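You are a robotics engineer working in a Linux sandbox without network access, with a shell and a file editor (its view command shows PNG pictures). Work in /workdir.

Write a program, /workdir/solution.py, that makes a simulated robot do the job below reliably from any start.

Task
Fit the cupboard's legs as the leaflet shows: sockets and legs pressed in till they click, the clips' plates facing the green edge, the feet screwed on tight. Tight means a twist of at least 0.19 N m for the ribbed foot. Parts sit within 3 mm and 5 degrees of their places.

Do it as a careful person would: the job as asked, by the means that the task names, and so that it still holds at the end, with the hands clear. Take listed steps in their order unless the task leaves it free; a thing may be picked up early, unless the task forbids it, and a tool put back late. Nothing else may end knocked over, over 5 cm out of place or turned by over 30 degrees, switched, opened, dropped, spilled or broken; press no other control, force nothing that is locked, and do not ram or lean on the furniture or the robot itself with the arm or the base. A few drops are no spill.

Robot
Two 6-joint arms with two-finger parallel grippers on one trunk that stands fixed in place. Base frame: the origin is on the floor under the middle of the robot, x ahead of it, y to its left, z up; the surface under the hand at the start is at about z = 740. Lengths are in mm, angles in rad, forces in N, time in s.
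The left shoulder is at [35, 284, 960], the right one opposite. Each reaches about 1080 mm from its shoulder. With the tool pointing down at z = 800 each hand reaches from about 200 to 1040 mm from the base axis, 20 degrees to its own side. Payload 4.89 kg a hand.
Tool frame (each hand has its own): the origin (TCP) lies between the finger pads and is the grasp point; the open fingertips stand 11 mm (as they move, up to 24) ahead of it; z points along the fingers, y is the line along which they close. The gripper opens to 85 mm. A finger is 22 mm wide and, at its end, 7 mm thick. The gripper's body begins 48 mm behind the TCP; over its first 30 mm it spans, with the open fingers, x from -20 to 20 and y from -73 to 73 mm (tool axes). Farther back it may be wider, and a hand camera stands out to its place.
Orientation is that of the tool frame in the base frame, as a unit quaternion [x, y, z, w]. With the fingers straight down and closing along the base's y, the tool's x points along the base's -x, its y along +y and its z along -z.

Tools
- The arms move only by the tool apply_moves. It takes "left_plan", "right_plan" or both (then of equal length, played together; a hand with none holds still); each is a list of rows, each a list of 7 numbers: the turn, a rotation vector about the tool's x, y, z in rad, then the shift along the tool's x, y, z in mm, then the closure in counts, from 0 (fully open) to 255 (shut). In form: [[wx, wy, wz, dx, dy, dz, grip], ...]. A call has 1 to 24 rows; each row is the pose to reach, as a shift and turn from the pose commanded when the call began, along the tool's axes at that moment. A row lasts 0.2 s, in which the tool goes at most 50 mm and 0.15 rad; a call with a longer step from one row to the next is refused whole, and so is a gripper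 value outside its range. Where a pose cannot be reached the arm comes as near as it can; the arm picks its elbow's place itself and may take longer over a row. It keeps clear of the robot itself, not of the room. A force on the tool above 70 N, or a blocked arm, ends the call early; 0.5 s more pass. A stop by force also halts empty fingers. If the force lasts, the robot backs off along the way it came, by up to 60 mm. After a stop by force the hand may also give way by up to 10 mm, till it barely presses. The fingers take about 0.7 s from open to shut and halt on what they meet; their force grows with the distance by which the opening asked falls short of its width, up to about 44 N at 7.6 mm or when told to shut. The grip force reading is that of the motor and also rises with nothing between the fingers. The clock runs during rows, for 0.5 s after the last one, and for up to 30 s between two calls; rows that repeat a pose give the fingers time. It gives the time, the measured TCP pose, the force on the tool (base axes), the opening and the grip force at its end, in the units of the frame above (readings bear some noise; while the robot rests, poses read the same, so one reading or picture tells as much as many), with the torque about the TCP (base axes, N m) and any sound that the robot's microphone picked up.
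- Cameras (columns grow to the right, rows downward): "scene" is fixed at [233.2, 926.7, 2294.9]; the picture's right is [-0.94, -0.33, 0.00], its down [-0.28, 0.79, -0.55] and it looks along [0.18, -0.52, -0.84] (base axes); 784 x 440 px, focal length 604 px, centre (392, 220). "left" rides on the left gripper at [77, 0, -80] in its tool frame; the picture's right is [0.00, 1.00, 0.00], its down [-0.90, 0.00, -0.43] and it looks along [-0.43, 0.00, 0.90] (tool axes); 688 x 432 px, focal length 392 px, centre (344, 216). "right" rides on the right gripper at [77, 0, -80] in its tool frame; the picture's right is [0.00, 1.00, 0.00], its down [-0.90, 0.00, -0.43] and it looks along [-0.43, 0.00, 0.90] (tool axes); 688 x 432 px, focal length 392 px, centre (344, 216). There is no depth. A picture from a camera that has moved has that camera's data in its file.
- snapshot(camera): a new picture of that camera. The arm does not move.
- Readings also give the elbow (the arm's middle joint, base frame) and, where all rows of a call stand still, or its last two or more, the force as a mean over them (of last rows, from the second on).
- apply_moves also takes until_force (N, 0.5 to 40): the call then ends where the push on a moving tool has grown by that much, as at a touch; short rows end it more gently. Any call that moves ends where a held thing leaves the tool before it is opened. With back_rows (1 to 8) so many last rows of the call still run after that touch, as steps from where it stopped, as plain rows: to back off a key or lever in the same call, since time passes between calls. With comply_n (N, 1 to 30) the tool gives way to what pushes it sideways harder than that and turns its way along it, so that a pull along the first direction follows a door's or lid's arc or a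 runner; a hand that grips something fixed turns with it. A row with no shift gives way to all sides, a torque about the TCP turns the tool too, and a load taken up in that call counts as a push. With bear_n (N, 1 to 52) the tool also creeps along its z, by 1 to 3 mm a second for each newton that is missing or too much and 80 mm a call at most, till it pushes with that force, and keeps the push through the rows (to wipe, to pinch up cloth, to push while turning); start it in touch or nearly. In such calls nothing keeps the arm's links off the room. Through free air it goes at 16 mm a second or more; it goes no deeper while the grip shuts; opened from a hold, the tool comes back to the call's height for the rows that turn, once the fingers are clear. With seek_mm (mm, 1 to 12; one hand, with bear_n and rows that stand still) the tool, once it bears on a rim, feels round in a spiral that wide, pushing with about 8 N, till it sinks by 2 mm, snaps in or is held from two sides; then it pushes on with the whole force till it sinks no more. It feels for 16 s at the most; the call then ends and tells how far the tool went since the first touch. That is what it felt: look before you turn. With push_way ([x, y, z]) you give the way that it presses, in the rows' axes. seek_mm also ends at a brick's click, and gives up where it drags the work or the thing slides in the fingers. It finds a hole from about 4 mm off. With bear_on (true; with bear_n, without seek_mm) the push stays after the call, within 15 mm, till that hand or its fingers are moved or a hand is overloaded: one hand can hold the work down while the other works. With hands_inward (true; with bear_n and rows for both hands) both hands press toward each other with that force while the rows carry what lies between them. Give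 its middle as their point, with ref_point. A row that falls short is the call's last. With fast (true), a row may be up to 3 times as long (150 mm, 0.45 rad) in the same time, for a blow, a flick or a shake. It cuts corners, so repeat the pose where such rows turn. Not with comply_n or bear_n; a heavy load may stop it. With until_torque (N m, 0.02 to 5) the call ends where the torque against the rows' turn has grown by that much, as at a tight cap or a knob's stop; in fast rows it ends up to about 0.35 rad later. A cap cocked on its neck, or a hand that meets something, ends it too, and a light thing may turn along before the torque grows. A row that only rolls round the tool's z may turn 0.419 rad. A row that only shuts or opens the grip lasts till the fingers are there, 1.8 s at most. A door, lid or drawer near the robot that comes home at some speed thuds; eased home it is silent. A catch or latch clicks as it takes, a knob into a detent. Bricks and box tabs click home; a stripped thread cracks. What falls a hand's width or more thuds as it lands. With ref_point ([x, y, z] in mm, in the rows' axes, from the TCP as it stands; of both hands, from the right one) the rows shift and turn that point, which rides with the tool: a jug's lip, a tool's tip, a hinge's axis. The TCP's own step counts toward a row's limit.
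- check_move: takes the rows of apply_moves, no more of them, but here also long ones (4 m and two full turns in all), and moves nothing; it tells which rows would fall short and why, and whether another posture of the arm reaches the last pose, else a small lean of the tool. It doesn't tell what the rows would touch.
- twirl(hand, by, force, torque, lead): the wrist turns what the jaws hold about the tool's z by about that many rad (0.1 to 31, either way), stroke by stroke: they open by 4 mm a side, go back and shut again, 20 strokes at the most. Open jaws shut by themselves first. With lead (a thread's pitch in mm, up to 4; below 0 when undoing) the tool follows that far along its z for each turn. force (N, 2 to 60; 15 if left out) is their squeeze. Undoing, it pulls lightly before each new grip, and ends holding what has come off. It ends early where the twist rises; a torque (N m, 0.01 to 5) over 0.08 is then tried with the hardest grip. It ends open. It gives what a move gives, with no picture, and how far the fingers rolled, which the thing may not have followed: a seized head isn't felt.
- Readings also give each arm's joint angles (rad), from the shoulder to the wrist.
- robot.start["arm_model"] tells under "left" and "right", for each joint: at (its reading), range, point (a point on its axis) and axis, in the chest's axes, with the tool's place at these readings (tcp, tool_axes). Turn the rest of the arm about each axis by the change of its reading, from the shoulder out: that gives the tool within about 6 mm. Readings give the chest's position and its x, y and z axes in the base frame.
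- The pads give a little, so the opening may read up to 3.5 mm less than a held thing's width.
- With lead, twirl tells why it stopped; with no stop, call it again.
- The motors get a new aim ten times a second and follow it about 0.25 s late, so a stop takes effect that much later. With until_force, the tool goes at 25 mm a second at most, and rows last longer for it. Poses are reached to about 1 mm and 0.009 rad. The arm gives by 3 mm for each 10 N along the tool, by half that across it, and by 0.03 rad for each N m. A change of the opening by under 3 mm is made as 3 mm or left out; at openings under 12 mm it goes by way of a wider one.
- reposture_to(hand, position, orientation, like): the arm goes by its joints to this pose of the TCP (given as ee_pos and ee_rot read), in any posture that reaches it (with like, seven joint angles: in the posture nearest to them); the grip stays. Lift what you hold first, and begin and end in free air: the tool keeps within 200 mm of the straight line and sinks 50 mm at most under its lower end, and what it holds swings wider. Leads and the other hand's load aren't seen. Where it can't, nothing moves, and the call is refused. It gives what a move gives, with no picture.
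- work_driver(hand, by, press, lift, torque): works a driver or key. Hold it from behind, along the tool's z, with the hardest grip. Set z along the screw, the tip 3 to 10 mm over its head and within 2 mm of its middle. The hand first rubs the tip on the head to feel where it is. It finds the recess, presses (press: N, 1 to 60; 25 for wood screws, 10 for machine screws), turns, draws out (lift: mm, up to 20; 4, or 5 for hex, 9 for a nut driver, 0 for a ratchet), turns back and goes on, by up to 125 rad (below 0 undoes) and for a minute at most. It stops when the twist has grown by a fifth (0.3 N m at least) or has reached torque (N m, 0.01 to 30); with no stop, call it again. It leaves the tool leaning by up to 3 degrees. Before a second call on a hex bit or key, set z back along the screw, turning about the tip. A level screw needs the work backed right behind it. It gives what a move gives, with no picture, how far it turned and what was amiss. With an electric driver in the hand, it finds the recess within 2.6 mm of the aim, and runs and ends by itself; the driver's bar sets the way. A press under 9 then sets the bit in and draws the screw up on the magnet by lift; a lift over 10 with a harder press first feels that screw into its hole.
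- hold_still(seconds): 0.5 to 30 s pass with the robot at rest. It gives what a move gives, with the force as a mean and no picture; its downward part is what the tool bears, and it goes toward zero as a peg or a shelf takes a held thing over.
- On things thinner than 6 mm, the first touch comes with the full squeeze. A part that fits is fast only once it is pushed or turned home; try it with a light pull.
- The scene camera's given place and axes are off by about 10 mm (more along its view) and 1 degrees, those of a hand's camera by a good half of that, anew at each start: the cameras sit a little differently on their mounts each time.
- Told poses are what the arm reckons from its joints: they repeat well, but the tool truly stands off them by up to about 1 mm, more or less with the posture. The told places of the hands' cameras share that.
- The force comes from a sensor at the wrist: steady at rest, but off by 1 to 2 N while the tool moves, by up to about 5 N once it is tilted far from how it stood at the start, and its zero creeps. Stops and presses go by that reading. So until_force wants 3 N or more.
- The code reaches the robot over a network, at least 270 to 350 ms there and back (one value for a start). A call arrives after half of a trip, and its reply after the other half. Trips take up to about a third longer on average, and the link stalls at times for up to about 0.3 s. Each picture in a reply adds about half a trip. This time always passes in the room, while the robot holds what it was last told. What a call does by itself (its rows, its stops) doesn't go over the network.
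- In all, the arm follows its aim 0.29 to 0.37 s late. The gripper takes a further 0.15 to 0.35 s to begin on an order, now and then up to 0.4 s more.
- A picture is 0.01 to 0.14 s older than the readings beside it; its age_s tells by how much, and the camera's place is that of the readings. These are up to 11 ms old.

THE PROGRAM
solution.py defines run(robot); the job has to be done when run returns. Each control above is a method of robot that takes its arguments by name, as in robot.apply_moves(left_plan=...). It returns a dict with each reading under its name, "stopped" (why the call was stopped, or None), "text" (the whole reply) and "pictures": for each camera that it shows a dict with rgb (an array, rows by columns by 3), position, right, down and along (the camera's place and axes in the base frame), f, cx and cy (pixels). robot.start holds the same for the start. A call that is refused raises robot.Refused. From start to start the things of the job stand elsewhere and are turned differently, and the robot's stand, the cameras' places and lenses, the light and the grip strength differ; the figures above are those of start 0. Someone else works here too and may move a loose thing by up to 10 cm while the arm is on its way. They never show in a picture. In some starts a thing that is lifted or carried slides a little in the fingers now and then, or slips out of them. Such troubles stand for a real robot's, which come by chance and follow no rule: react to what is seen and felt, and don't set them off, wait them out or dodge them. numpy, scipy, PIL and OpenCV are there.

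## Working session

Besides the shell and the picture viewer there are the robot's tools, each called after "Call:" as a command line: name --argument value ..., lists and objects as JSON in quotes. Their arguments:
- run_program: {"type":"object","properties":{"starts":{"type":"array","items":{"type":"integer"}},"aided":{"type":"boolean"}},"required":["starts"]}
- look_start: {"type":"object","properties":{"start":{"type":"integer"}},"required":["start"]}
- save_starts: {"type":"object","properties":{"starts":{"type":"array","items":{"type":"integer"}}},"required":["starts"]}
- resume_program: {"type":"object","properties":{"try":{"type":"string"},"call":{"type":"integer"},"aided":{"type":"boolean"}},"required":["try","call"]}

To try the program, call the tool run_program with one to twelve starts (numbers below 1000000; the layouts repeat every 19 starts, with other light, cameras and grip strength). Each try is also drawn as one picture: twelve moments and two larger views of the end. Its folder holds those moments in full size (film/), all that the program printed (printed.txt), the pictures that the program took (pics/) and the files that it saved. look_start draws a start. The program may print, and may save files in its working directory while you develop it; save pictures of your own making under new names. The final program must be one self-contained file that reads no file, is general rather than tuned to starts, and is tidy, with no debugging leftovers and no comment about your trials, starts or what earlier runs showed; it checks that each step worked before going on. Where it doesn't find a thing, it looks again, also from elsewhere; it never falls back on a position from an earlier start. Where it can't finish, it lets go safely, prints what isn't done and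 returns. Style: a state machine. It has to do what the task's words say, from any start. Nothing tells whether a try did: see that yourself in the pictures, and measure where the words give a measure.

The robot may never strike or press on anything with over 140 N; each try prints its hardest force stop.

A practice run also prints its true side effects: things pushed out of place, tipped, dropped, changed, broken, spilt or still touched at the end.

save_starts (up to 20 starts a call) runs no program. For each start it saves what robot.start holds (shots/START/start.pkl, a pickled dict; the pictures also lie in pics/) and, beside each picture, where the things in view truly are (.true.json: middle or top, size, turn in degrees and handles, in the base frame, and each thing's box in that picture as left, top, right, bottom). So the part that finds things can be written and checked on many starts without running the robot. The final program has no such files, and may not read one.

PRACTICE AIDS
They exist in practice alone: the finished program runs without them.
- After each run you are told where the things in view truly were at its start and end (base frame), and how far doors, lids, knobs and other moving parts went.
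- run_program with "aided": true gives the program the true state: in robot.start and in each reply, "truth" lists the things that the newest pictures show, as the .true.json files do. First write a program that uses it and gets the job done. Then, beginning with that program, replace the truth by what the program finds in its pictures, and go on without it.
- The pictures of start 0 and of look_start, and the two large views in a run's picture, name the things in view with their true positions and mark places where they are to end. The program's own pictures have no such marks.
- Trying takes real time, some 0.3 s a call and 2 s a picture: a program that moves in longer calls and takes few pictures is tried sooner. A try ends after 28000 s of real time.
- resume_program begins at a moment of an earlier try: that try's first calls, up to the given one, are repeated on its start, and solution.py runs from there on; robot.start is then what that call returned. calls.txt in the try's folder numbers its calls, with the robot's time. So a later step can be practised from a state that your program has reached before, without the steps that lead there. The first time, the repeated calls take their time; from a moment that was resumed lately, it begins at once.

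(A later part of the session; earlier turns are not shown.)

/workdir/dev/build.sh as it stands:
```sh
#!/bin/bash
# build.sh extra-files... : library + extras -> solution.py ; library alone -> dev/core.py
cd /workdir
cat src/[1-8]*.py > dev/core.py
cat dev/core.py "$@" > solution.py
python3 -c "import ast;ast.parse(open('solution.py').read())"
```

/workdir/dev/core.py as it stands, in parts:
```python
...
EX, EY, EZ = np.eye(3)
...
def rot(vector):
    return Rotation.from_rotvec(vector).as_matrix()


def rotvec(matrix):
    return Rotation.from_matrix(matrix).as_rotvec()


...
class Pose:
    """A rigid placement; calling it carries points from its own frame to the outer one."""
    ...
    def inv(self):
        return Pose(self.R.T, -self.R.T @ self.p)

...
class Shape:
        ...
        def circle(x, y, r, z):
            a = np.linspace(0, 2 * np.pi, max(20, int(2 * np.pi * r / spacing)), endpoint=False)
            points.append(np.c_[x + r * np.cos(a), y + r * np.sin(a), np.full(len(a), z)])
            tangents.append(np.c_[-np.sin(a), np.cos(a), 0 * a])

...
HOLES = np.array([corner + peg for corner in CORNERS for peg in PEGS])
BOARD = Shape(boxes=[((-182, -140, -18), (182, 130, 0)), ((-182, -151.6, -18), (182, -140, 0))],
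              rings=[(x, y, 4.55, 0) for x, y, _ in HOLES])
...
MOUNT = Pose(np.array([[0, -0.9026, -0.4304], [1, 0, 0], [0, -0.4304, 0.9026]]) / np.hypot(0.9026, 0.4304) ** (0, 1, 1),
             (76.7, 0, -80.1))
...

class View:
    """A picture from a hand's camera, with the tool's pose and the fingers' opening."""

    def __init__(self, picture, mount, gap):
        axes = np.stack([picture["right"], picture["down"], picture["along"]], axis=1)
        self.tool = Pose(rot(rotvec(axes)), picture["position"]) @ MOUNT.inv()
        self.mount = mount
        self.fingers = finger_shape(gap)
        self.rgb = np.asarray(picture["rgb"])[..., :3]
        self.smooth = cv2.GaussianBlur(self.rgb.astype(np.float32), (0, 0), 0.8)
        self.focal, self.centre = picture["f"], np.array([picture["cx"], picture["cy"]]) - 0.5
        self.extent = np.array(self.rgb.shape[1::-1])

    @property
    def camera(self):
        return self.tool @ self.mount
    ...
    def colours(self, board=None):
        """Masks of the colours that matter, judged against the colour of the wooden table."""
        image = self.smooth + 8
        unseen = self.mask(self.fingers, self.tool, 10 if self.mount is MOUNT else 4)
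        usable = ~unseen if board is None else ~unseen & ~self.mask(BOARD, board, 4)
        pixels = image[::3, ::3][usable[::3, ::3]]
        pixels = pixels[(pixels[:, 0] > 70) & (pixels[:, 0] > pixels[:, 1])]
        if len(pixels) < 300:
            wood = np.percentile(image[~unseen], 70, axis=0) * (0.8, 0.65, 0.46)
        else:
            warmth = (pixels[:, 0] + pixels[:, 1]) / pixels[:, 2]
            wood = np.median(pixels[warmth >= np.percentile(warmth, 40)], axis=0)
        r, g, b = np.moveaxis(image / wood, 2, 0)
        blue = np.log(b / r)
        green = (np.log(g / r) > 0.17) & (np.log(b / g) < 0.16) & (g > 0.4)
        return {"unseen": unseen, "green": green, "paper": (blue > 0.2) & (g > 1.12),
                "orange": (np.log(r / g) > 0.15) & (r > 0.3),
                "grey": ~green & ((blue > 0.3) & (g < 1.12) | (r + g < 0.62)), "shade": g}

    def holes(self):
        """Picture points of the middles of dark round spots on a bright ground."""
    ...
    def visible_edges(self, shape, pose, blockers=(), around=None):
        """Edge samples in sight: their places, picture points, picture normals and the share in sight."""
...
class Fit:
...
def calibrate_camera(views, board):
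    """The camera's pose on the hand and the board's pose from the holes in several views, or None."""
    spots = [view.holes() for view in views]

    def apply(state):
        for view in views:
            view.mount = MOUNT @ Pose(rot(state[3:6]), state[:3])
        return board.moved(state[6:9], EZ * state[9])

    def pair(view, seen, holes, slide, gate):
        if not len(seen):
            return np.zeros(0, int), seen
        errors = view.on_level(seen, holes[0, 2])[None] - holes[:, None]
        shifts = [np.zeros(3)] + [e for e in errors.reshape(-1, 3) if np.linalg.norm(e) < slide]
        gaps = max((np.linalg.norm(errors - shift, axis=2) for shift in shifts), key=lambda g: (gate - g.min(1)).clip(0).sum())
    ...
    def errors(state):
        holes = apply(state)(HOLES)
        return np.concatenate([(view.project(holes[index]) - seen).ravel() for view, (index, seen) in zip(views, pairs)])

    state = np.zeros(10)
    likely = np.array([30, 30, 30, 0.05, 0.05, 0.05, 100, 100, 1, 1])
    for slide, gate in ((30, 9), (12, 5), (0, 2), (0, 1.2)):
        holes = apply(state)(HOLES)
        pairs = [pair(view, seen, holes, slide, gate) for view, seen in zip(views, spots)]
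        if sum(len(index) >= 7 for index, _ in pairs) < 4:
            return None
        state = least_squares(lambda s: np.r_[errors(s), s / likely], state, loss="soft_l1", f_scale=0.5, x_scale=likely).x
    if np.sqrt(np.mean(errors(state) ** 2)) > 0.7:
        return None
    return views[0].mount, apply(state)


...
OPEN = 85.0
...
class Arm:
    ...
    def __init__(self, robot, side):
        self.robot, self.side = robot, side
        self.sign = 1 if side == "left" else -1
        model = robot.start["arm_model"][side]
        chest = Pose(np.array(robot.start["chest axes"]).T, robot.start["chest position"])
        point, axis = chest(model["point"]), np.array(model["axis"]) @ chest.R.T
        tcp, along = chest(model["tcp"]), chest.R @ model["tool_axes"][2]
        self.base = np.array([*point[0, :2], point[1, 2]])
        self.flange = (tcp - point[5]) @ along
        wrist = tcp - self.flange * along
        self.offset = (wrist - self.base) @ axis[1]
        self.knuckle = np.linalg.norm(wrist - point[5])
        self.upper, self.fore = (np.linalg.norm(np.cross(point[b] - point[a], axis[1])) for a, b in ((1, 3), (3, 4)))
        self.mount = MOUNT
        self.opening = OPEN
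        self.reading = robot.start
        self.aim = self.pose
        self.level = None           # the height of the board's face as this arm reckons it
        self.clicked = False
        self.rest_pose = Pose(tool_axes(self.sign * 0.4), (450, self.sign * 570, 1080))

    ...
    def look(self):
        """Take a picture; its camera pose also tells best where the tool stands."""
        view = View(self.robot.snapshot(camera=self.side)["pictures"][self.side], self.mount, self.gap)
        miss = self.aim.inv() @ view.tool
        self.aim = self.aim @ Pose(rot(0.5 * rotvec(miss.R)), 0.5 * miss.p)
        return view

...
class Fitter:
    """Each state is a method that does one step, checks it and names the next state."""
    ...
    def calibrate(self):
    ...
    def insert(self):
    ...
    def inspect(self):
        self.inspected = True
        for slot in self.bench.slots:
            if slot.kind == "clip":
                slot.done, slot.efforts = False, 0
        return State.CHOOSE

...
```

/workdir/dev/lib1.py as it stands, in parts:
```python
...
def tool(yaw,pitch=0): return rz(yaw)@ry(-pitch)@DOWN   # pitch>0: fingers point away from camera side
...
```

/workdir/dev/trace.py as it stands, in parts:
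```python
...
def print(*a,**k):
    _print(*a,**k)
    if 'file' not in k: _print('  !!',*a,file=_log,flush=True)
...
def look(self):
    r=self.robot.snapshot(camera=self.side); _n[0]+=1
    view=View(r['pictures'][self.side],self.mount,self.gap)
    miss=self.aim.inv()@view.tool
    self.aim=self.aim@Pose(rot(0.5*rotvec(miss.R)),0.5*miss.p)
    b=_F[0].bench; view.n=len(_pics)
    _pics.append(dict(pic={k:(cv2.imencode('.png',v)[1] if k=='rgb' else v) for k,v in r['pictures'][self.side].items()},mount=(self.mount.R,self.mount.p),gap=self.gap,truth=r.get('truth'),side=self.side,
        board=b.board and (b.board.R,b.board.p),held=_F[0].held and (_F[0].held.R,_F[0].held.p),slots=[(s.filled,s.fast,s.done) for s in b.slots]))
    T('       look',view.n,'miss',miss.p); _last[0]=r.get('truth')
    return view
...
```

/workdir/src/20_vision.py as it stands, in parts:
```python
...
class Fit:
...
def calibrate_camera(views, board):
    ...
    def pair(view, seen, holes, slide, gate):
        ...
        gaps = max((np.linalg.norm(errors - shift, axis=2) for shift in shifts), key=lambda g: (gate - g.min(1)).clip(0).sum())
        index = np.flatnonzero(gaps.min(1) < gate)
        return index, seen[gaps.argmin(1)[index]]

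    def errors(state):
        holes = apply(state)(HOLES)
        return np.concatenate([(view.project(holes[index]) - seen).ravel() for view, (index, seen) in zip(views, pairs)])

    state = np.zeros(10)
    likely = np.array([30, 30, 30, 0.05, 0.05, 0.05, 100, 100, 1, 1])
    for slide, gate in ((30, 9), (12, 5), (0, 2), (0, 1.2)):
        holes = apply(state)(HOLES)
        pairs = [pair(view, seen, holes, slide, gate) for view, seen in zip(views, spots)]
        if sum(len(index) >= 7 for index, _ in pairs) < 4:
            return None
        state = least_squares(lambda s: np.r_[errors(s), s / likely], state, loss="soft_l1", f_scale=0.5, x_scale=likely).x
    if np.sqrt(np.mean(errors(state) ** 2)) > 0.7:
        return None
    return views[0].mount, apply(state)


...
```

```bash
cd /workdir && python3 - <<'EOF'
import re
def sub(path,a,b,n=1):
    s=open(path).read(); assert s.count(a)>=1,(path,a); s=s.replace(a,b) if n==0 else s.replace(a,b,n); open(path,'w').write(s)
v='src/20_vision.py'
sub(v,'''class View:
    """A picture from a hand's camera, with the tool's pose and the fingers' opening."""

    def __init__(self, picture, mount, gap):
        axes = np.stack([picture["right"], picture["down"], picture["along"]], axis=1)
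        self.tool = Pose(rot(rotvec(axes)), picture["position"]) @ MOUNT.inv()
        self.mount = mount
''','''def told_camera(picture):
    """The camera's pose as the robot tells it."""
    return Pose(rot(rotvec(np.stack([picture["right"], picture["down"], picture["along"]], axis=1))), picture["position"])


class View:
    """A picture from a hand's camera, with the tool's pose, the camera's mount on it and the fingers' opening."""

    def __init__(self, picture, tool, mount, gap):
        self.tool, self.mount = tool, mount
''')
sub(v,"10 if self.mount is MOUNT else 4","10 if board is None else 4")
sub(v,'''    spots = [view.holes() for view in views]

    def apply(state):
        for view in views:
            view.mount = MOUNT @ Pose''','''    spots, told = [view.holes() for view in views], views[0].mount

    def apply(state):
        for view in views:
            view.mount = told @ Pose''')
a='src/30_arm.py'
sub(a,'''        self.mount = MOUNT
        self.opening = OPEN
        self.reading = robot.start
        self.aim = self.pose
''','''        self.opening = OPEN
        self.reading = robot.start
        self.aim = self.pose
        told = self.pose.inv() @ told_camera(robot.start["pictures"][side])
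        self.mount = self.told_mount = MOUNT @ Pose(p=EZ * MOUNT.inv()(told.p)[2])
''')
sub(a,'''        view = View(self.robot.snapshot(camera=self.side)["pictures"][self.side], self.mount, self.gap)
''','''        picture = self.robot.snapshot(camera=self.side)["pictures"][self.side]
        view = View(picture, told_camera(picture) @ self.told_mount.inv(), self.mount, self.gap)
''')
t='dev/trace.py'
sub(t,"view=View(r['pictures'][self.side],self.mount,self.gap)","view=View(r['pictures'][self.side],told_camera(r['pictures'][self.side])@self.told_mount.inv(),self.mount,self.gap)")
sub(t,"mount=(self.mount.R,self.mount.p),","tool=(view.tool.R,view.tool.p),mount=(self.mount.R,self.mount.p),")
EOF
grep -n "View(" dev/*.py | grep -v core.py
cat > dev/stopcal.py <<'EOF'

def run(robot):
    f=Fitter(robot)
    try: f.calibrate()
    except Setback as e: print(e)
    finally: pickle.dump(_pics,open('views.pkl','wb'))
EOF
cat > dev/views.py <<'EOF'
import sys,pickle,glob
sys.path.insert(0,'/workdir/dev')
from core import *
np.set_printoptions(precision=2,suppress=True,linewidth=200)
def load(run):
    d=glob.glob(f'/workdir/runs/{run}*')[0]
    out=[]
    for p in pickle.load(open(d+'/views.pkl','rb')):
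        pic=dict(p['pic']); pic['rgb']=cv2.imdecode(pic['rgb'],1)
        v=View(pic,Pose(*p['tool']),Pose(*p['mount']),p['gap']); v.info=p
        v.board=p['board'] and Pose(*p['board']); v.held=p['held'] and Pose(*p['held']); v.truth=p['truth']
        out.append(v)
    return out
def save(img,path): cv2.imwrite(path,np.ascontiguousarray(img[...,::-1]))
def draw(view,things,img=None,scale=1,colour=(255,0,0),blockers=()):
    img=cv2.resize(view.rgb,None,fx=scale,fy=scale,interpolation=cv2.INTER_CUBIC) if img is None else img
    for shape,pose in things:
        _,uv,_,_=view.visible_edges(shape,pose,blockers)
        for u,w in (uv+0.5)*scale-0.5: cv2.circle(img,(int(round(u)),int(round(w))),0 if scale<3 else 1,colour,-1)
    return img
def sheet(imgs,cols,path):
    h,w=imgs[0].shape[:2]; imgs=list(imgs)+[np.zeros_like(imgs[0])]*(-len(imgs)%cols)
    save(np.vstack([np.hstack(imgs[i:i+cols]) for i in range(0,len(imgs),cols)]),path)
EOF
bash dev/build.sh dev/trace.py dev/stopcal.py
```

```text
dev/data.py:16:            E=[e for e in L if e['side']==side]; V=[View(e['pic'],MOUNT,e['gap']) for e in E]
dev/data.py:22:        V=[View(e['pic'],MOUNT,e['read'][e['side']+'_finger_gap']) for e in E]
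dev/dims.py:8:    return View(p['rgb'],Pose(C,p['position'])@Pose(rot([-.0063,-.0057,-.0007]),[-.93,-.22,-14.92]))
dev/exp1.py:9:        return View(r['pictures'][arm.side],arm.mount,arm.gap)
dev/exp8.py:10:    return View(pic,self.mount,self.gap)
dev/masks.py:16:    tiles.append(mk(View(p,MOUNT,85)))
dev/trace.py:34:    view=View(r['pictures'][self.side],told_camera(r['pictures'][self.side])@self.told_mount.inv(),self.mount,self.gap)
```

Call:
run_program --starts '[19]' --aided true

```text
start 19: the program ran to its end; ended at 83 s after 34 calls; force stops 0; side effects: none; picture: runs/018_start19/film.png
truly, at the start (base frame, mm): cupboard base middle [661.0, -69.0, 749.0], turned -91.0 degrees; orange plinth clip middle [780.0, 359.0, 750.0], turned -92.0 degrees; orange plinth clip middle [682.0, -528.0, 750.0], turned 177.0 degrees; leg socket middle [732.0, 207.0, 759.0], turned 70.0 degrees; grey leg middle [625.0, 175.0, 757.0], turned -27.0 degrees; ribbed foot middle [543.0, 376.0, 763.0], turned 40.0 degrees; leg socket middle [451.0, -130.0, 759.0], turned 21.0 degrees; grey leg middle [563.0, -351.0, 757.0], turned -6.0 degrees; leg socket middle [455.0, 114.0, 759.0], turned 51.0 degrees; grey leg middle [823.0, 196.0, 757.0], turned -114.0 degrees; ribbed foot middle [581.0, 263.0, 763.0], turned -53.0 degrees; leg socket middle [517.0, -483.0, 759.0], turned -136.0 degrees; grey leg middle [851.0, -322.0, 757.0], turned -7.0 degrees; ribbed foot middle [782.0, -438.0, 763.0], turned 130.0 degrees; leaflet middle [1005.0, -48.0, 873.0], turned -96.0 degrees
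truly, at the end (base frame, mm): cupboard base middle [661.0, -69.0, 749.0], turned -91.0 degrees; orange plinth clip middle [682.0, -528.0, 750.0], turned 177.0 degrees; leg socket middle [732.0, 207.0, 759.0], turned 70.0 degrees; grey leg middle [625.0, 175.0, 757.0], turned -27.0 degrees; ribbed foot middle [543.0, 376.0, 763.0], turned 40.0 degrees; leg socket middle [451.0, -130.0, 759.0], turned 21.0 degrees; grey leg middle [563.0, -351.0, 757.0], turned -6.0 degrees; ribbed foot middle [457.0, -252.0, 763.0], turned -30.0 degrees; leg socket middle [455.0, 114.0, 759.0], turned 51.0 degrees; grey leg middle [823.0, 196.0, 757.0], turned -114.0 degrees; ribbed foot middle [581.0, 263.0, 763.0], turned -53.0 degrees; leg socket middle [517.0, -483.0, 759.0], turned -136.0 degrees; grey leg middle [851.0, -322.0, 757.0], turned -7.0 degrees; ribbed foot middle [782.0, -438.0, 763.0], turned 130.0 degrees; leaflet middle [1005.0, -48.0, 873.0], turned -96.0 degrees
the board's holes don't add up
```

```bash
cd /workdir && cat > /tmp/a.py <<'EOF'
import sys; sys.path.insert(0,'/workdir/dev')
from views import *
V=load('018')
print(len(V))
imgs=[]
for v in V[8:]:
    img=draw(v,[(BOARD,v.board)])
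    for u in v.holes(): cv2.circle(img,tuple(int(x) for x in u),3,(0,255,0),1)
    imgs.append(cv2.resize(img,None,fx=.7,fy=.7,interpolation=cv2.INTER_AREA)); print(len(v.holes()))
sheet(imgs,3,'/tmp/a.png')
EOF
python3 /tmp/a.py; cat runs/018*/trace.txt
```

```text
16
31
13
18
33
25
14
20
23
[0s #0] CALIBRATE right
       look 0 miss [-0.6  0.3 -0.6]
       look 1 miss [-0.7  0.3 -0.3]
       look 2 miss [-1.  -1.1 -0.1]
       look 3 miss [ 0.7 -0.   0.8]
       look 4 miss [ 0.4 -0.  -0.3]
       look 5 miss [-0.1  0.7  0.4]
       look 6 miss [-0.6 -0.   0.1]
       look 7 miss [ 0.6 -0.9 -0.1]
       look 8 miss [ 0.4 -0.4  0.1]
       look 9 miss [ 0.3 -1.  -0.4]
       look 10 miss [0.2 0.8 0.5]
       look 11 miss [-0.   0.1  0.7]
       look 12 miss [ 0.9 -0.8 -0.4]
       look 13 miss [ 0.4  0.  -0.4]
       look 14 miss [ 0.2  0.1 -0.1]
       look 15 miss [-0.4 -0.4 -0.5]
  !! the board's holes don't add up
```

View /tmp/a.png

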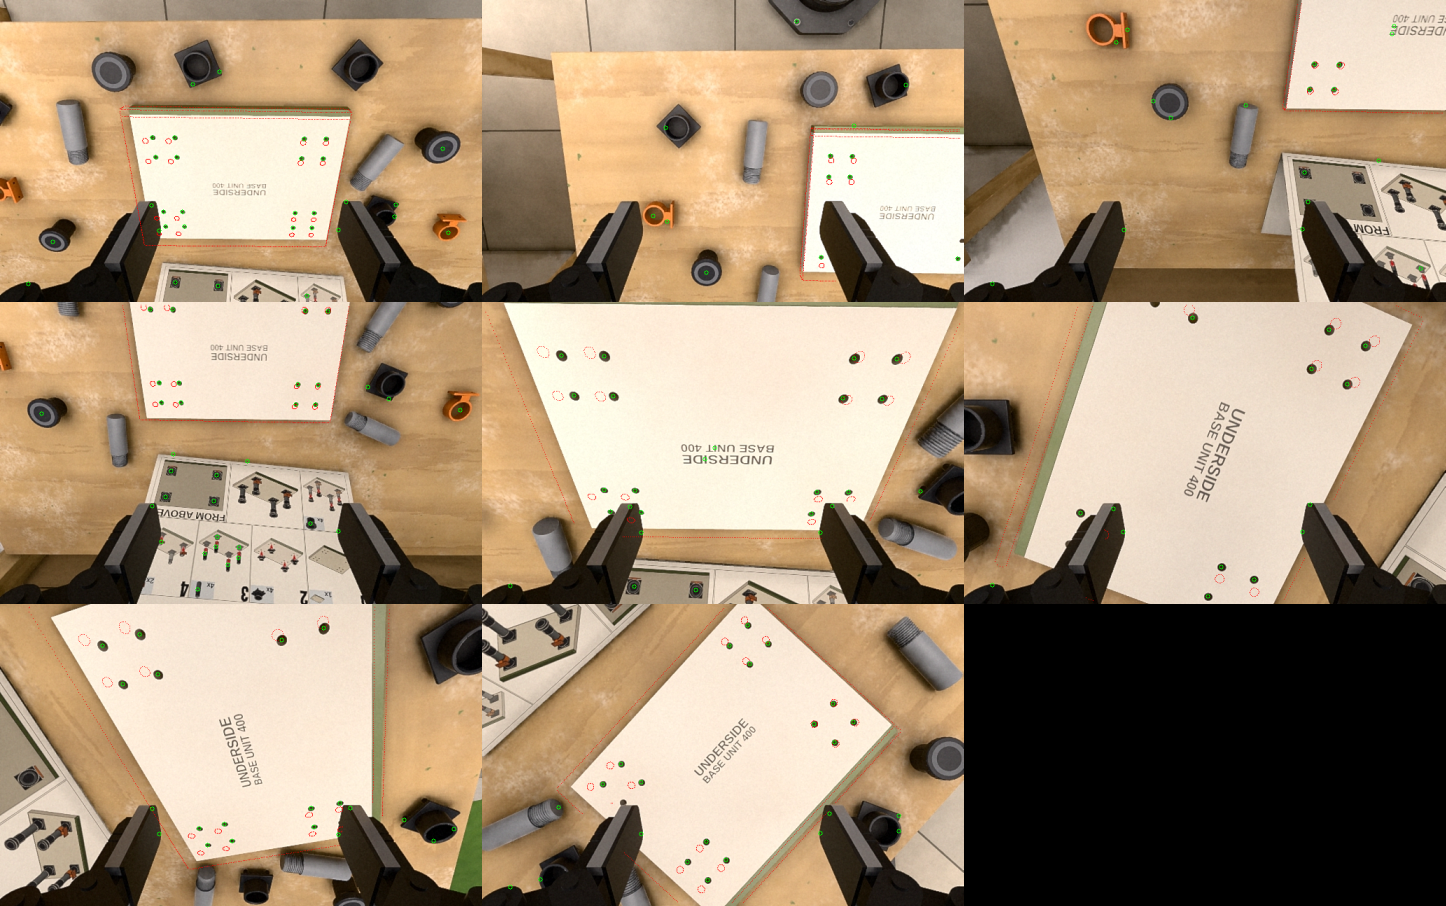

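```bash
cd /workdir && cat > /tmp/a.py <<'EOF'
import sys; sys.path.insert(0,'/workdir/dev')
from views import *
import core,inspect
V=load('018')[8:]
src=inspect.getsource(core.calibrate_camera).replace("        if sum(len(index)","        print([len(i) for i,_ in pairs],state)\n        if sum(len(index)").replace("    if np.sqrt(","    print(state,np.sqrt(np.mean(errors(state)**2)))\n    if np.sqrt(")
exec(src,core.__dict__)
print(core.calibrate_camera(V,V[0].board))
V=load('018')[:8]
print(core.calibrate_camera(V,load('018')[8].board))
EOF
python3 /tmp/a.py
```

```text
[7, 5, 4, 8, 4, 5, 6, 8] [0. 0. 0. 0. 0. 0. 0. 0. 0. 0.]
None
[12, 5, 4, 8, 15, 10, 13, 14] [0. 0. 0. 0. 0. 0. 0. 0. 0. 0.]
[12, 5, 4, 8, 15, 10, 13, 14] [ 5.42 -1.16  4.68 -0.   -0.    0.   -0.01  0.    0.08 -0.  ]
[12, 5, 4, 8, 15, 10, 13, 14] [ 5.42 -1.16  4.68 -0.   -0.    0.   -0.01  0.    0.08 -0.  ]
[12, 5, 4, 8, 15, 10, 13, 14] [ 5.42 -1.16  4.68 -0.   -0.    0.   -0.01  0.    0.08 -0.  ]
[ 5.42 -1.16  4.68 -0.   -0.    0.   -0.01  0.    0.08 -0.  ] 0.16599503667616297
(<core.Pose object at 0x7f64a47b9730>, <core.Pose object at 0x7f64a47dab10>)
```

```bash
cd /workdir && python3 - <<'EOF'
def sub(path,a,b,n=1):
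    s=open(path).read(); assert s.count(a)>=1,(path,a); s=s.replace(a,b,n); open(path,'w').write(s)
v='src/20_vision.py'
sub(v,'''    state = np.zeros(10)
    likely = np.array([30, 30, 30, 0.05, 0.05, 0.05, 100, 100, 1, 1])
    for slide, gate in ((30, 9), (12, 5), (0, 2), (0, 1.2)):
        holes = apply(state)(HOLES)
        pairs = [pair(view, seen, holes, slide, gate) for view, seen in zip(views, spots)]
        if sum''','''    def pair_all(state, slide, gate):
        holes = apply(state)(HOLES)
        return [pair(view, seen, holes, slide, gate) for view, seen in zip(views, spots)]

    starts = [np.r_[0, 0, standoff, np.zeros(7)] for standoff in range(-42, 43, 6)]
    state = max(starts, key=lambda start: sum(len(index) for index, _ in pair_all(start, 35, 4)))
    likely = np.array([30, 30, 30, 0.05, 0.05, 0.05, 100, 100, 1, 1])
    for slide, gate in ((35, 9), (12, 5), (0, 2), (0, 1.2)):
        pairs = pair_all(state, slide, gate)
        if sum''')
EOF
bash dev/build.sh dev/trace.py; python3 /tmp/a.py
```

```text
[16, 6, 4, 12, 15, 9, 13, 15] [  0.   0. -24.   0.   0.   0.   0.   0.   0.   0.]
[16, 6, 4, 12, 15, 9, 13, 15] [ -2.84  -1.6  -18.11  -0.01  -0.01   0.    -1.92  -0.09  -1.9    0.  ]
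[16, 6, 4, 12, 15, 9, 13, 15] [ -2.84  -1.6  -18.11  -0.01  -0.01   0.    -1.92  -0.09  -1.9    0.  ]
[16, 6, 4, 12, 14, 9, 13, 15] [ -2.84  -1.6  -18.11  -0.01  -0.01   0.    -1.92  -0.09  -1.9    0.  ]
[ -2.84  -1.59 -18.11  -0.01  -0.01   0.    -1.92  -0.09  -1.89  -0.  ] 0.1555888672059758
(<core.Pose object at 0x7fc28aabdd30>, <core.Pose object at 0x7fc28aa9e690>)
[12, 5, 4, 8, 15, 10, 13, 14] [0. 0. 6. 0. 0. 0. 0. 0. 0. 0.]
[12, 5, 4, 8, 15, 10, 13, 14] [ 5.42 -1.16  4.68 -0.   -0.    0.   -0.01  0.    0.08 -0.  ]
[12, 5, 4, 8, 15, 10, 13, 14] [ 5.42 -1.16  4.68 -0.   -0.    0.   -0.01  0.    0.08 -0.  ]
[12, 5, 4, 8, 15, 10, 13, 14] [ 5.42 -1.16  4.68 -0.   -0.    0.   -0.01  0.    0.08 -0.  ]
[ 5.42 -1.16  4.68 -0.   -0.    0.   -0.01  0.    0.08 -0.  ] 0.16599503140265423
(<core.Pose object at 0x7fc28aaa4650>, <core.Pose object at 0x7fc28aaf8c50>)
```

Call:
run_program --starts '[19]' --aided true

```text
start 19: the program ran to its end; ended at 1477 s after 508 calls; force stops 0; side effects: none; picture: runs/019_start19/film.png
truly, at the start (base frame, mm): cupboard base middle [661.0, -69.0, 749.0], turned -91.0 degrees; orange plinth clip middle [780.0, 359.0, 750.0], turned -92.0 degrees; orange plinth clip middle [682.0, -528.0, 750.0], turned 177.0 degrees; leg socket middle [732.0, 207.0, 759.0], turned 70.0 degrees; grey leg middle [625.0, 175.0, 757.0], turned -27.0 degrees; ribbed foot middle [543.0, 376.0, 763.0], turned 40.0 degrees; leg socket middle [451.0, -130.0, 759.0], turned 21.0 degrees; grey leg middle [563.0, -351.0, 757.0], turned -6.0 degrees; leg socket middle [455.0, 114.0, 759.0], turned 51.0 degrees; grey leg middle [823.0, 196.0, 757.0], turned -114.0 degrees; ribbed foot middle [581.0, 263.0, 763.0], turned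 -53.0 degrees; leg socket middle [517.0, -483.0, 759.0], turned -136.0 degrees; grey leg middle [851.0, -322.0, 757.0], turned -7.0 degrees; ribbed foot middle [782.0, -438.0, 763.0], turned 130.0 degrees; leaflet middle [1005.0, -48.0, 873.0], turned -96.0 degrees
truly, at the end (base frame, mm): cupboard base middle [658.0, -71.0, 749.0], turned -91.0 degrees; orange plinth clip middle [586.0, 60.0, 796.0], turned -91.0 degrees; leg socket middle [591.0, 61.0, 767.0], turned 89.0 degrees; grey leg middle [751.0, 57.0, 818.0], turned 164.0 degrees; ribbed foot middle [592.0, 61.0, 867.0], turned 3.0 degrees; grey leg middle [746.0, -203.0, 818.0], turned -166.0 degrees; ribbed foot middle [586.0, -199.0, 867.0], turned -6.0 degrees; leg socket middle [751.0, 57.0, 766.0], turned -1.0 degrees; grey leg middle [592.0, 61.0, 818.0], turned 38.0 degrees; ribbed foot middle [751.0, 57.0, 867.0], turned -75.0 degrees; leg socket middle [746.0, -203.0, 767.0], turned -91.0 degrees; ribbed foot middle [746.0, -203.0, 867.0], turned 154.0 degrees
the socket stopped 9 mm short of its place
the socket stopped 8 mm short of its place
the socket stopped 8 mm short of its place
the socket stopped 8 mm short of its place
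the socket stopped 8 mm short of its place
the socket stopped 9 mm short of its place
the socket stopped 10 mm short of its place
press: the right arm did not get where it was sent (stopped in row 2 (right hand): the held thing left the tool; the commanded pose is now the measured one)
the leg stopped 20 mm short of its place
the leg stopped 20 mm short of its place
the leg stopped 21 mm short of its place
screw: the left arm did not get where it was sent (None)
screw: the left arm did not get where it was sent (None)
all parts are fitted
```

```bash
cd /workdir && wc runs/019_start19/trace.txt && grep -v "look [0-9]" runs/019_start19/trace.txt | cut -c1-230 | head -170
```

```text
  577  6012 33881 runs/019_start19/trace.txt
[0s #0] CALIBRATE right
     [('leg', 'l', [626.0, 175.0], 1.78), ('socket', 'u', [457.0, 114.0], 1.79), ('foot', 'u', [545.0, 377.0], 1.83), ('foot', 'u', [581.0, 264.0], 1.81), ('foot', 'u', [457.0, -252.0], 1.77), ('socket', 'u', [451.0, -130.0], 1.78
[84s #34] CHOOSE right
     socket upright [456.9 114.  760.9] right lean 0 open 63 cost 0.2 cpu 0.8
[84s #34] APPROACH right
[102s #37] GRASP right
       apply_moves [455.  114.1 778.4] F [-0.6 -0.1 -0.8] tw -0.02 gap 63.1 []
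[113s #40] CARRY right
[115s #41] AIM right
       held socket shift [-0.3  0.2 -0. ] turn [-0.1 -0.5  0.2] score 0.62 [594.3  60.9 815.7]  | truth leg socket [594.0, 61.0, 817.0] yaw -1.0 tilt 0
       board True [-0.1 -0.2  0. ] 0.03
[115s #42] INSERT right
       apply_moves [595.   62.  794.1] F [ 0.2 -0.8 -2.3] tw 0.25 gap 41.6 []
  !! the socket stopped 9 mm short of its place
[121s #45] CARRY right
[122s #46] AIM right
       held socket shift [-0. -0.  0.] turn [-0.2 -0.2 -0. ] score 0.64 [593.2  61.  816.7]  | truth leg socket [593.0, 61.0, 818.0] yaw -1.0 tilt 1
       board True [-0.3  0.1  0. ] -0.01
[122s #47] INSERT right
       apply_moves [594.2  61.5 793.1] F [-0.3 -1.3 -1.6] tw 0.07 gap 41.6 []
  !! the socket stopped 8 mm short of its place
[128s #50] CARRY right
[129s #51] AIM right
       held socket shift [-0. -0. -0.] turn [-0.1 -0.  -0.1] score 0.61 [592.7  61.4 816.3]  | truth leg socket [592.0, 61.0, 817.0] yaw -1.0 tilt 1
       board True [-0.2  0.1  0. ] 0.09
[129s #52] INSERT right
       apply_moves [593.7  61.2 793.2] F [ 0.3  0.  -2.9] tw 0.12 gap 41.6 []
  !! the socket stopped 8 mm short of its place
[135s #55] CARRY right
[136s #56] AIM right
       held socket shift [ 0.  0. -0.] turn [-0.1 -0.  -0. ] score 0.63 [592.6  61.7 816.2]  | truth leg socket [592.0, 62.0, 818.0] yaw -1.0 tilt 1
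       board True [-0.9 -0.7  0. ] 0.14
[136s #57] INSERT right
       apply_moves [593.4  60.8 793.1] F [-0.2 -0.5 -2.8] tw 0.14 gap 41.6 []
  !! the socket stopped 8 mm short of its place
[142s #60] CARRY right
[144s #61] PUT_DOWN right
       held socket shift [-0. -0.  0.] turn [0.2 0.  0. ] score 0.67 [614.9 -69.7 821.4]  | truth leg socket [615.0, -70.0, 823.0] yaw 0.0 tilt 1
       apply_moves [617.  -69.2 796.4] F [-0.9 -0.4 -0.4] tw 0.0 gap 41.6 []
[152s #66] CHOOSE right
     socket upright [616.2 -69.2 776.6] right lean 0 open 63 cost -0.0 cpu 0.8
[152s #66] APPROACH right
[156s #69] GRASP right
       apply_moves [616.7 -68.5 796.7] F [-0.2 -0.5 -1.2] tw -0.02 gap 62.4 []
[166s #72] CARRY right
[169s #73] AIM right
       held socket shift [-0.5  0.2  0.4] turn [-0.6 -0.7  0.4] score 0.59 [753.3  59.4 815.6]  | truth leg socket [753.0, 59.0, 817.0] yaw 0.0 tilt 0
       board True [-0.5 -0.2  0. ] 0.09
[169s #74] INSERT right
       apply_moves [752.7  59.5 793.6] F [-0.3  0.1 -1.8] tw 0.05 gap 42.8 []
  !! the socket stopped 8 mm short of its place
[174s #77] CARRY right
[176s #78] AIM right
       held socket shift [-0.1  0.  -0.1] turn [-0.6 -0.4  0.2] score 0.61 [751.7  58.1 816.3]  | truth leg socket [751.0, 58.0, 817.0] yaw -1.0 tilt 1
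       board True [0.3 0.4 0. ] 0.03
[176s #79] INSERT right
       apply_moves [752.8  59.9 793.3] F [-0.2  0.  -0.7] tw 0.13 gap 42.8 []
[183s #83] CHECK right
       board True [-0.1 -0.4  0. ] 0.00
       slot socket [-130.   80.] [-0.2  0.1  7.1] yaw 0.1 ax [  0.3  -0.6 100. ]  | truth leg socket [752.0, 59.0, 774.0] yaw -1.0 tilt 0
[185s #85] PRESS right
       apply_moves [752.1  59.1 816.7] F [-0.4 -1.  -1. ] tw -0.02 gap 29.5 []
       apply_moves [752.5  59.2 816.3] F [-1.4 -1.4  6.4] tw -0.02 gap 29.5 []
       apply_moves [752.7  59.3 814.9] F [-3.9 -3.  12.7] tw 0.0 gap 30.0 []
       apply_moves [752.8  59.4 813.5] F [-5.7 -3.9 19.8] tw -0.01 gap 30.4 []
       apply_moves [752.4  59.3 809.3] F [-6.2 -4.6 22.1] tw -0.01 gap 30.4 ['heard: snap']
[202s #94] CHECK right
       board True [-0.4 -0.1  0. ] 0.02
       slot socket [-130.   80.] [-0.1 -0.3 -0.5] yaw -0.1 ax [ -0.4   0.2 100. ]  | truth leg socket [752.0, 59.0, 767.0] yaw -1.0 tilt 1
[206s #96] CHOOSE right
     socket upright [ 450.8 -129.9  758.6] right lean 0 open 63 cost 0.2 cpu 0.6
[206s #96] APPROACH right
[214s #99] GRASP right
       apply_moves [ 451.5 -129.5  778.3] F [-1.6 -0.2 -1. ] tw -0.01 gap 62.9 []
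[225s #102] CARRY right
[227s #103] AIM right
       held socket shift [-0.4  0.3  0.2] turn [ 0.3 -0.8 -0. ] score 0.74 [ 589.3 -199.8  815. ]  | truth leg socket [589.0, -200.0, 816.0] yaw -1.0 tilt 0
       board True [0.1 0.1 0. ] -0.03
[227s #104] INSERT right
       apply_moves [ 590.4 -199.3  794.9] F [-0.4  0.6 -1.5] tw -0.01 gap 42.8 []
  !! the socket stopped 9 mm short of its place
[232s #107] CARRY right
[234s #108] AIM right
       held socket shift [ 0.   0.  -0.1] turn [-0.  -0.2  0.1] score 0.71 [ 589.3 -200.6  816.1]  | truth leg socket [589.0, -200.0, 817.0] yaw -1.0 tilt 0
       board True [-0.4 -0.1  0. ] -0.02
[234s #109] INSERT right
       apply_moves [ 590.4 -199.4  792.8] F [-0.2 -0.5 -1.1] tw 0.08 gap 42.8 []
[241s #113] CHECK right
       board True [-0.1 -0.   0. ] 0.04
       slot socket [130. -80.] [-0.1  0.2  6.9] yaw -0.1 ax [ -0.3   0.2 100. ]  | truth leg socket [589.0, -199.0, 774.0] yaw -1.0 tilt 0
[243s #115] PRESS right
       apply_moves [ 590.  -199.5  816.6] F [-0.6 -0.4 -0.2] tw -0.01 gap 29.5 []
       apply_moves [ 590.3 -199.6  815.4] F [-2.1 -1.1  8.6] tw 0.0 gap 29.5 []
       apply_moves [ 590.6 -199.3  813.9] F [-3.4 -1.2 17.6] tw -0.01 gap 30.0 []
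       apply_moves [ 590.4 -199.4  810. ] F [-3.  -0.4 19.4] tw -0.03 gap 30.4 ['heard: snap']
[258s #123] CHECK right
       board True [-0.4 -0.1  0. ] -0.02
       slot socket [130. -80.] [-0.7 -0.1 -0. ] yaw -0.2 ax [ -0.4   0.3 100. ]  | truth leg socket [590.0, -199.0, 767.0] yaw -1.0 tilt 1
[262s #125] CHOOSE right
     socket upright [ 517.2 -483.1  758.7] right lean 0 open 63 cost 0.4 cpu 0.4
[262s #125] APPROACH right
[270s #128] GRASP right
       apply_moves [ 517.6 -483.5  778.6] F [-0.5  0.9 -0.9] tw 0.0 gap 63.1 []
[280s #131] CARRY right
[284s #132] AIM right
       held socket shift [-0.1  0.2  0.4] turn [-0.6  0.   0.3] score 0.67 [ 749.5 -201.5  815.1]  | truth leg socket [749.0, -201.0, 816.0] yaw -91.0 tilt 0
       board True [0.7 0.  0. ] -0.06
[284s #133] INSERT right
       apply_moves [ 750.5 -200.6  795.9] F [ 0.   0.1 -0.5] tw 0.03 gap 41.6 []
  !! the socket stopped 10 mm short of its place
[289s #136] CARRY right
[290s #137] AIM right
       held socket shift [-0.1 -0.   0.1] turn [-0.   0.1 -0. ] score 0.65 [ 749.2 -201.6  815.6]  | truth leg socket [749.0, -202.0, 817.0] yaw -91.0 tilt 1
       board True [-0.3 -0.   0. ] -0.03
[290s #138] INSERT right
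       apply_moves [ 750.1 -201.   793.4] F [-0.2 -0.2 -1.5] tw 0.09 gap 41.6 []
[298s #142] CHECK right
       board True [ 0.1 -0.2  0. ] -0.05
       slot socket [130.  80.] [-0.1 -0.1  8.4] yaw 0.0 ax [ -0.1  -0.6 100. ]  | truth leg socket [749.0, -201.0, 775.0] yaw -91.0 tilt 1
[300s #144] PRESS right
       apply_moves [ 749.9 -201.4  817.5] F [ 0.  -0.9 -0.3] tw -0.01 gap 30.4 []
       apply_moves [ 750.6 -201.5  816.2] F [-0.6 -0.7  6.4] tw -0.01 gap 30.4 []
       apply_moves [ 749.9 -201.5  814.1] F [-2.4 -1.1 13. ] tw 0.0 gap 30.8 []
       apply_moves [ 750.1 -201.4  809.6] F [-3.5 -1.3 15.4] tw -0.01 gap 28.0 ['heard: snap']
       apply_moves [ 749.2 -200.9  846.1] F [-0.4 -0.8 -1.5] tw -0.02 gap 30.0 ['stopped in row 2 (right hand): the held thing left the tool; the commanded pose is now the']
  !! press: the right arm did not get where it was sent (stopped in row 2 (right hand): the held thing left the tool; the commanded pose is now the measured one)
[314s #151] RECOVER right
[317s #153] SEARCH right
     [('leg', 'l', [626.0, 175.0], 1.78), ('foot', 'u', [545.0, 377.0], 1.83), ('foot', 'u', [581.0, 264.0], 1.81), ('clip', 'u', [780.0, 359.0], 1.78), ('foot', 'u', [782.0, -438.0], 1.77), ('socket', 'u', [732.0, 207.0], 1.69), 
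[323s #156] CHOOSE right
[323s #156] CHECK right
       board True [-0.4 -0.2  0. ] 0.02
       slot socket [130.  80.] [ 0.2 -0.3 -0.6] yaw 0.0 ax [  0.   -0.1 100. ]  | truth leg socket [749.0, -201.0, 767.0] yaw -91.0 tilt 0
[332s #159] CHOOSE right
     socket upright [732.1 207.3 758.5] right lean 14 open 63 cost 0.6 cpu 0.2
[332s #159] APPROACH right
[342s #163] GRASP right
       apply_moves [729.2 204.5 780.2] F [-0.6 -0.2 -1.7] tw -0.03 gap 63.1 []
[354s #166] CARRY right
[356s #167] AIM right
       held socket shift [-1.9  0.3  1.3] turn [-0.9 -1.2 -0.3] score 0.60 [592.1  61.1 815.4]  | truth leg socket [592.0, 60.0, 817.0] yaw 90.0 tilt 0
       board True [-0.  0.  0.] 0.03
[356s #168] INSERT right
       apply_moves [590.1  57.5 794.2] F [ 0.3  1.2 -3. ] tw 0.05 gap 42.8 []
[365s #172] CHECK right
       board True [0.3 0.3 0. ] 0.01
       slot socket [-130.  -80.] [ 0.1 -0.3  6.4] yaw 0.0 ax [  0.6   0.1 100. ]  | truth leg socket [592.0, 60.0, 773.0] yaw 89.0 tilt 1
[367s #174] PRESS right
       apply_moves [592.5  61.3 815. ] F [-0.1 -0.7 -0.2] tw -0.01 gap 29.5 []
       apply_moves [592.6  61.3 814.7] F [-0.7 -0.1  8.2] tw 0.0 gap 29.5 []
       apply_moves [592.8  61.3 813.5] F [-2.4 -1.3 15.5] tw -0.01 gap 30.0 []
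       apply_moves [592.6  61.2 809.2] F [-3.9 -2.5 17.9] tw -0.02 gap 30.0 ['heard: snap']
[382s #182] CHECK right
       board True [ 0.  -0.3  0. ] -0.03
       slot socket [-130.  -80.] [ 0.3  0.1 -0.6] yaw -0.0 ax [ -0.1   0.  100. ]  | truth leg socket [592.0, 60.0, 767.0] yaw 89.0 tilt 0
[386s #184] CHOOSE right
     leg lying [ 562.  -351.5  756. ] right lean 45 open 54 cost 2.8 cpu 1.4
[386s #184] APPROACH right
[394s #187] GRASP right
       apply_moves [ 575.3 -352.5  766.3] F [-0.8 -1.   1.2] tw -0.18 gap 54.0 []
       apply_moves [ 575.3 -352.5  766.3] F [-0.6 -1.1  1.9] tw -0.17 gap 34.0 []
[404s #190] CARRY right
[408s #191] AIM right
       held leg shift [-1.4  0.2  0.5] turn [ 0.2 -1.   0. ] score 0.82 [ 750.  -201.7  862.5]  | truth grey leg [749.0, -202.0, 863.0] yaw -166.0 tilt 0
       board True [0.3 0.3 0. ] -0.12
[408s #192] INSERT right
       apply_moves [ 739.4 -204.   850.9] F [-0.8  0.  -2. ] tw -0.03 gap 34.0 []
  !! the leg stopped 20 mm short of its place
[413s #195] CARRY right
[414s #196] AIM right
```

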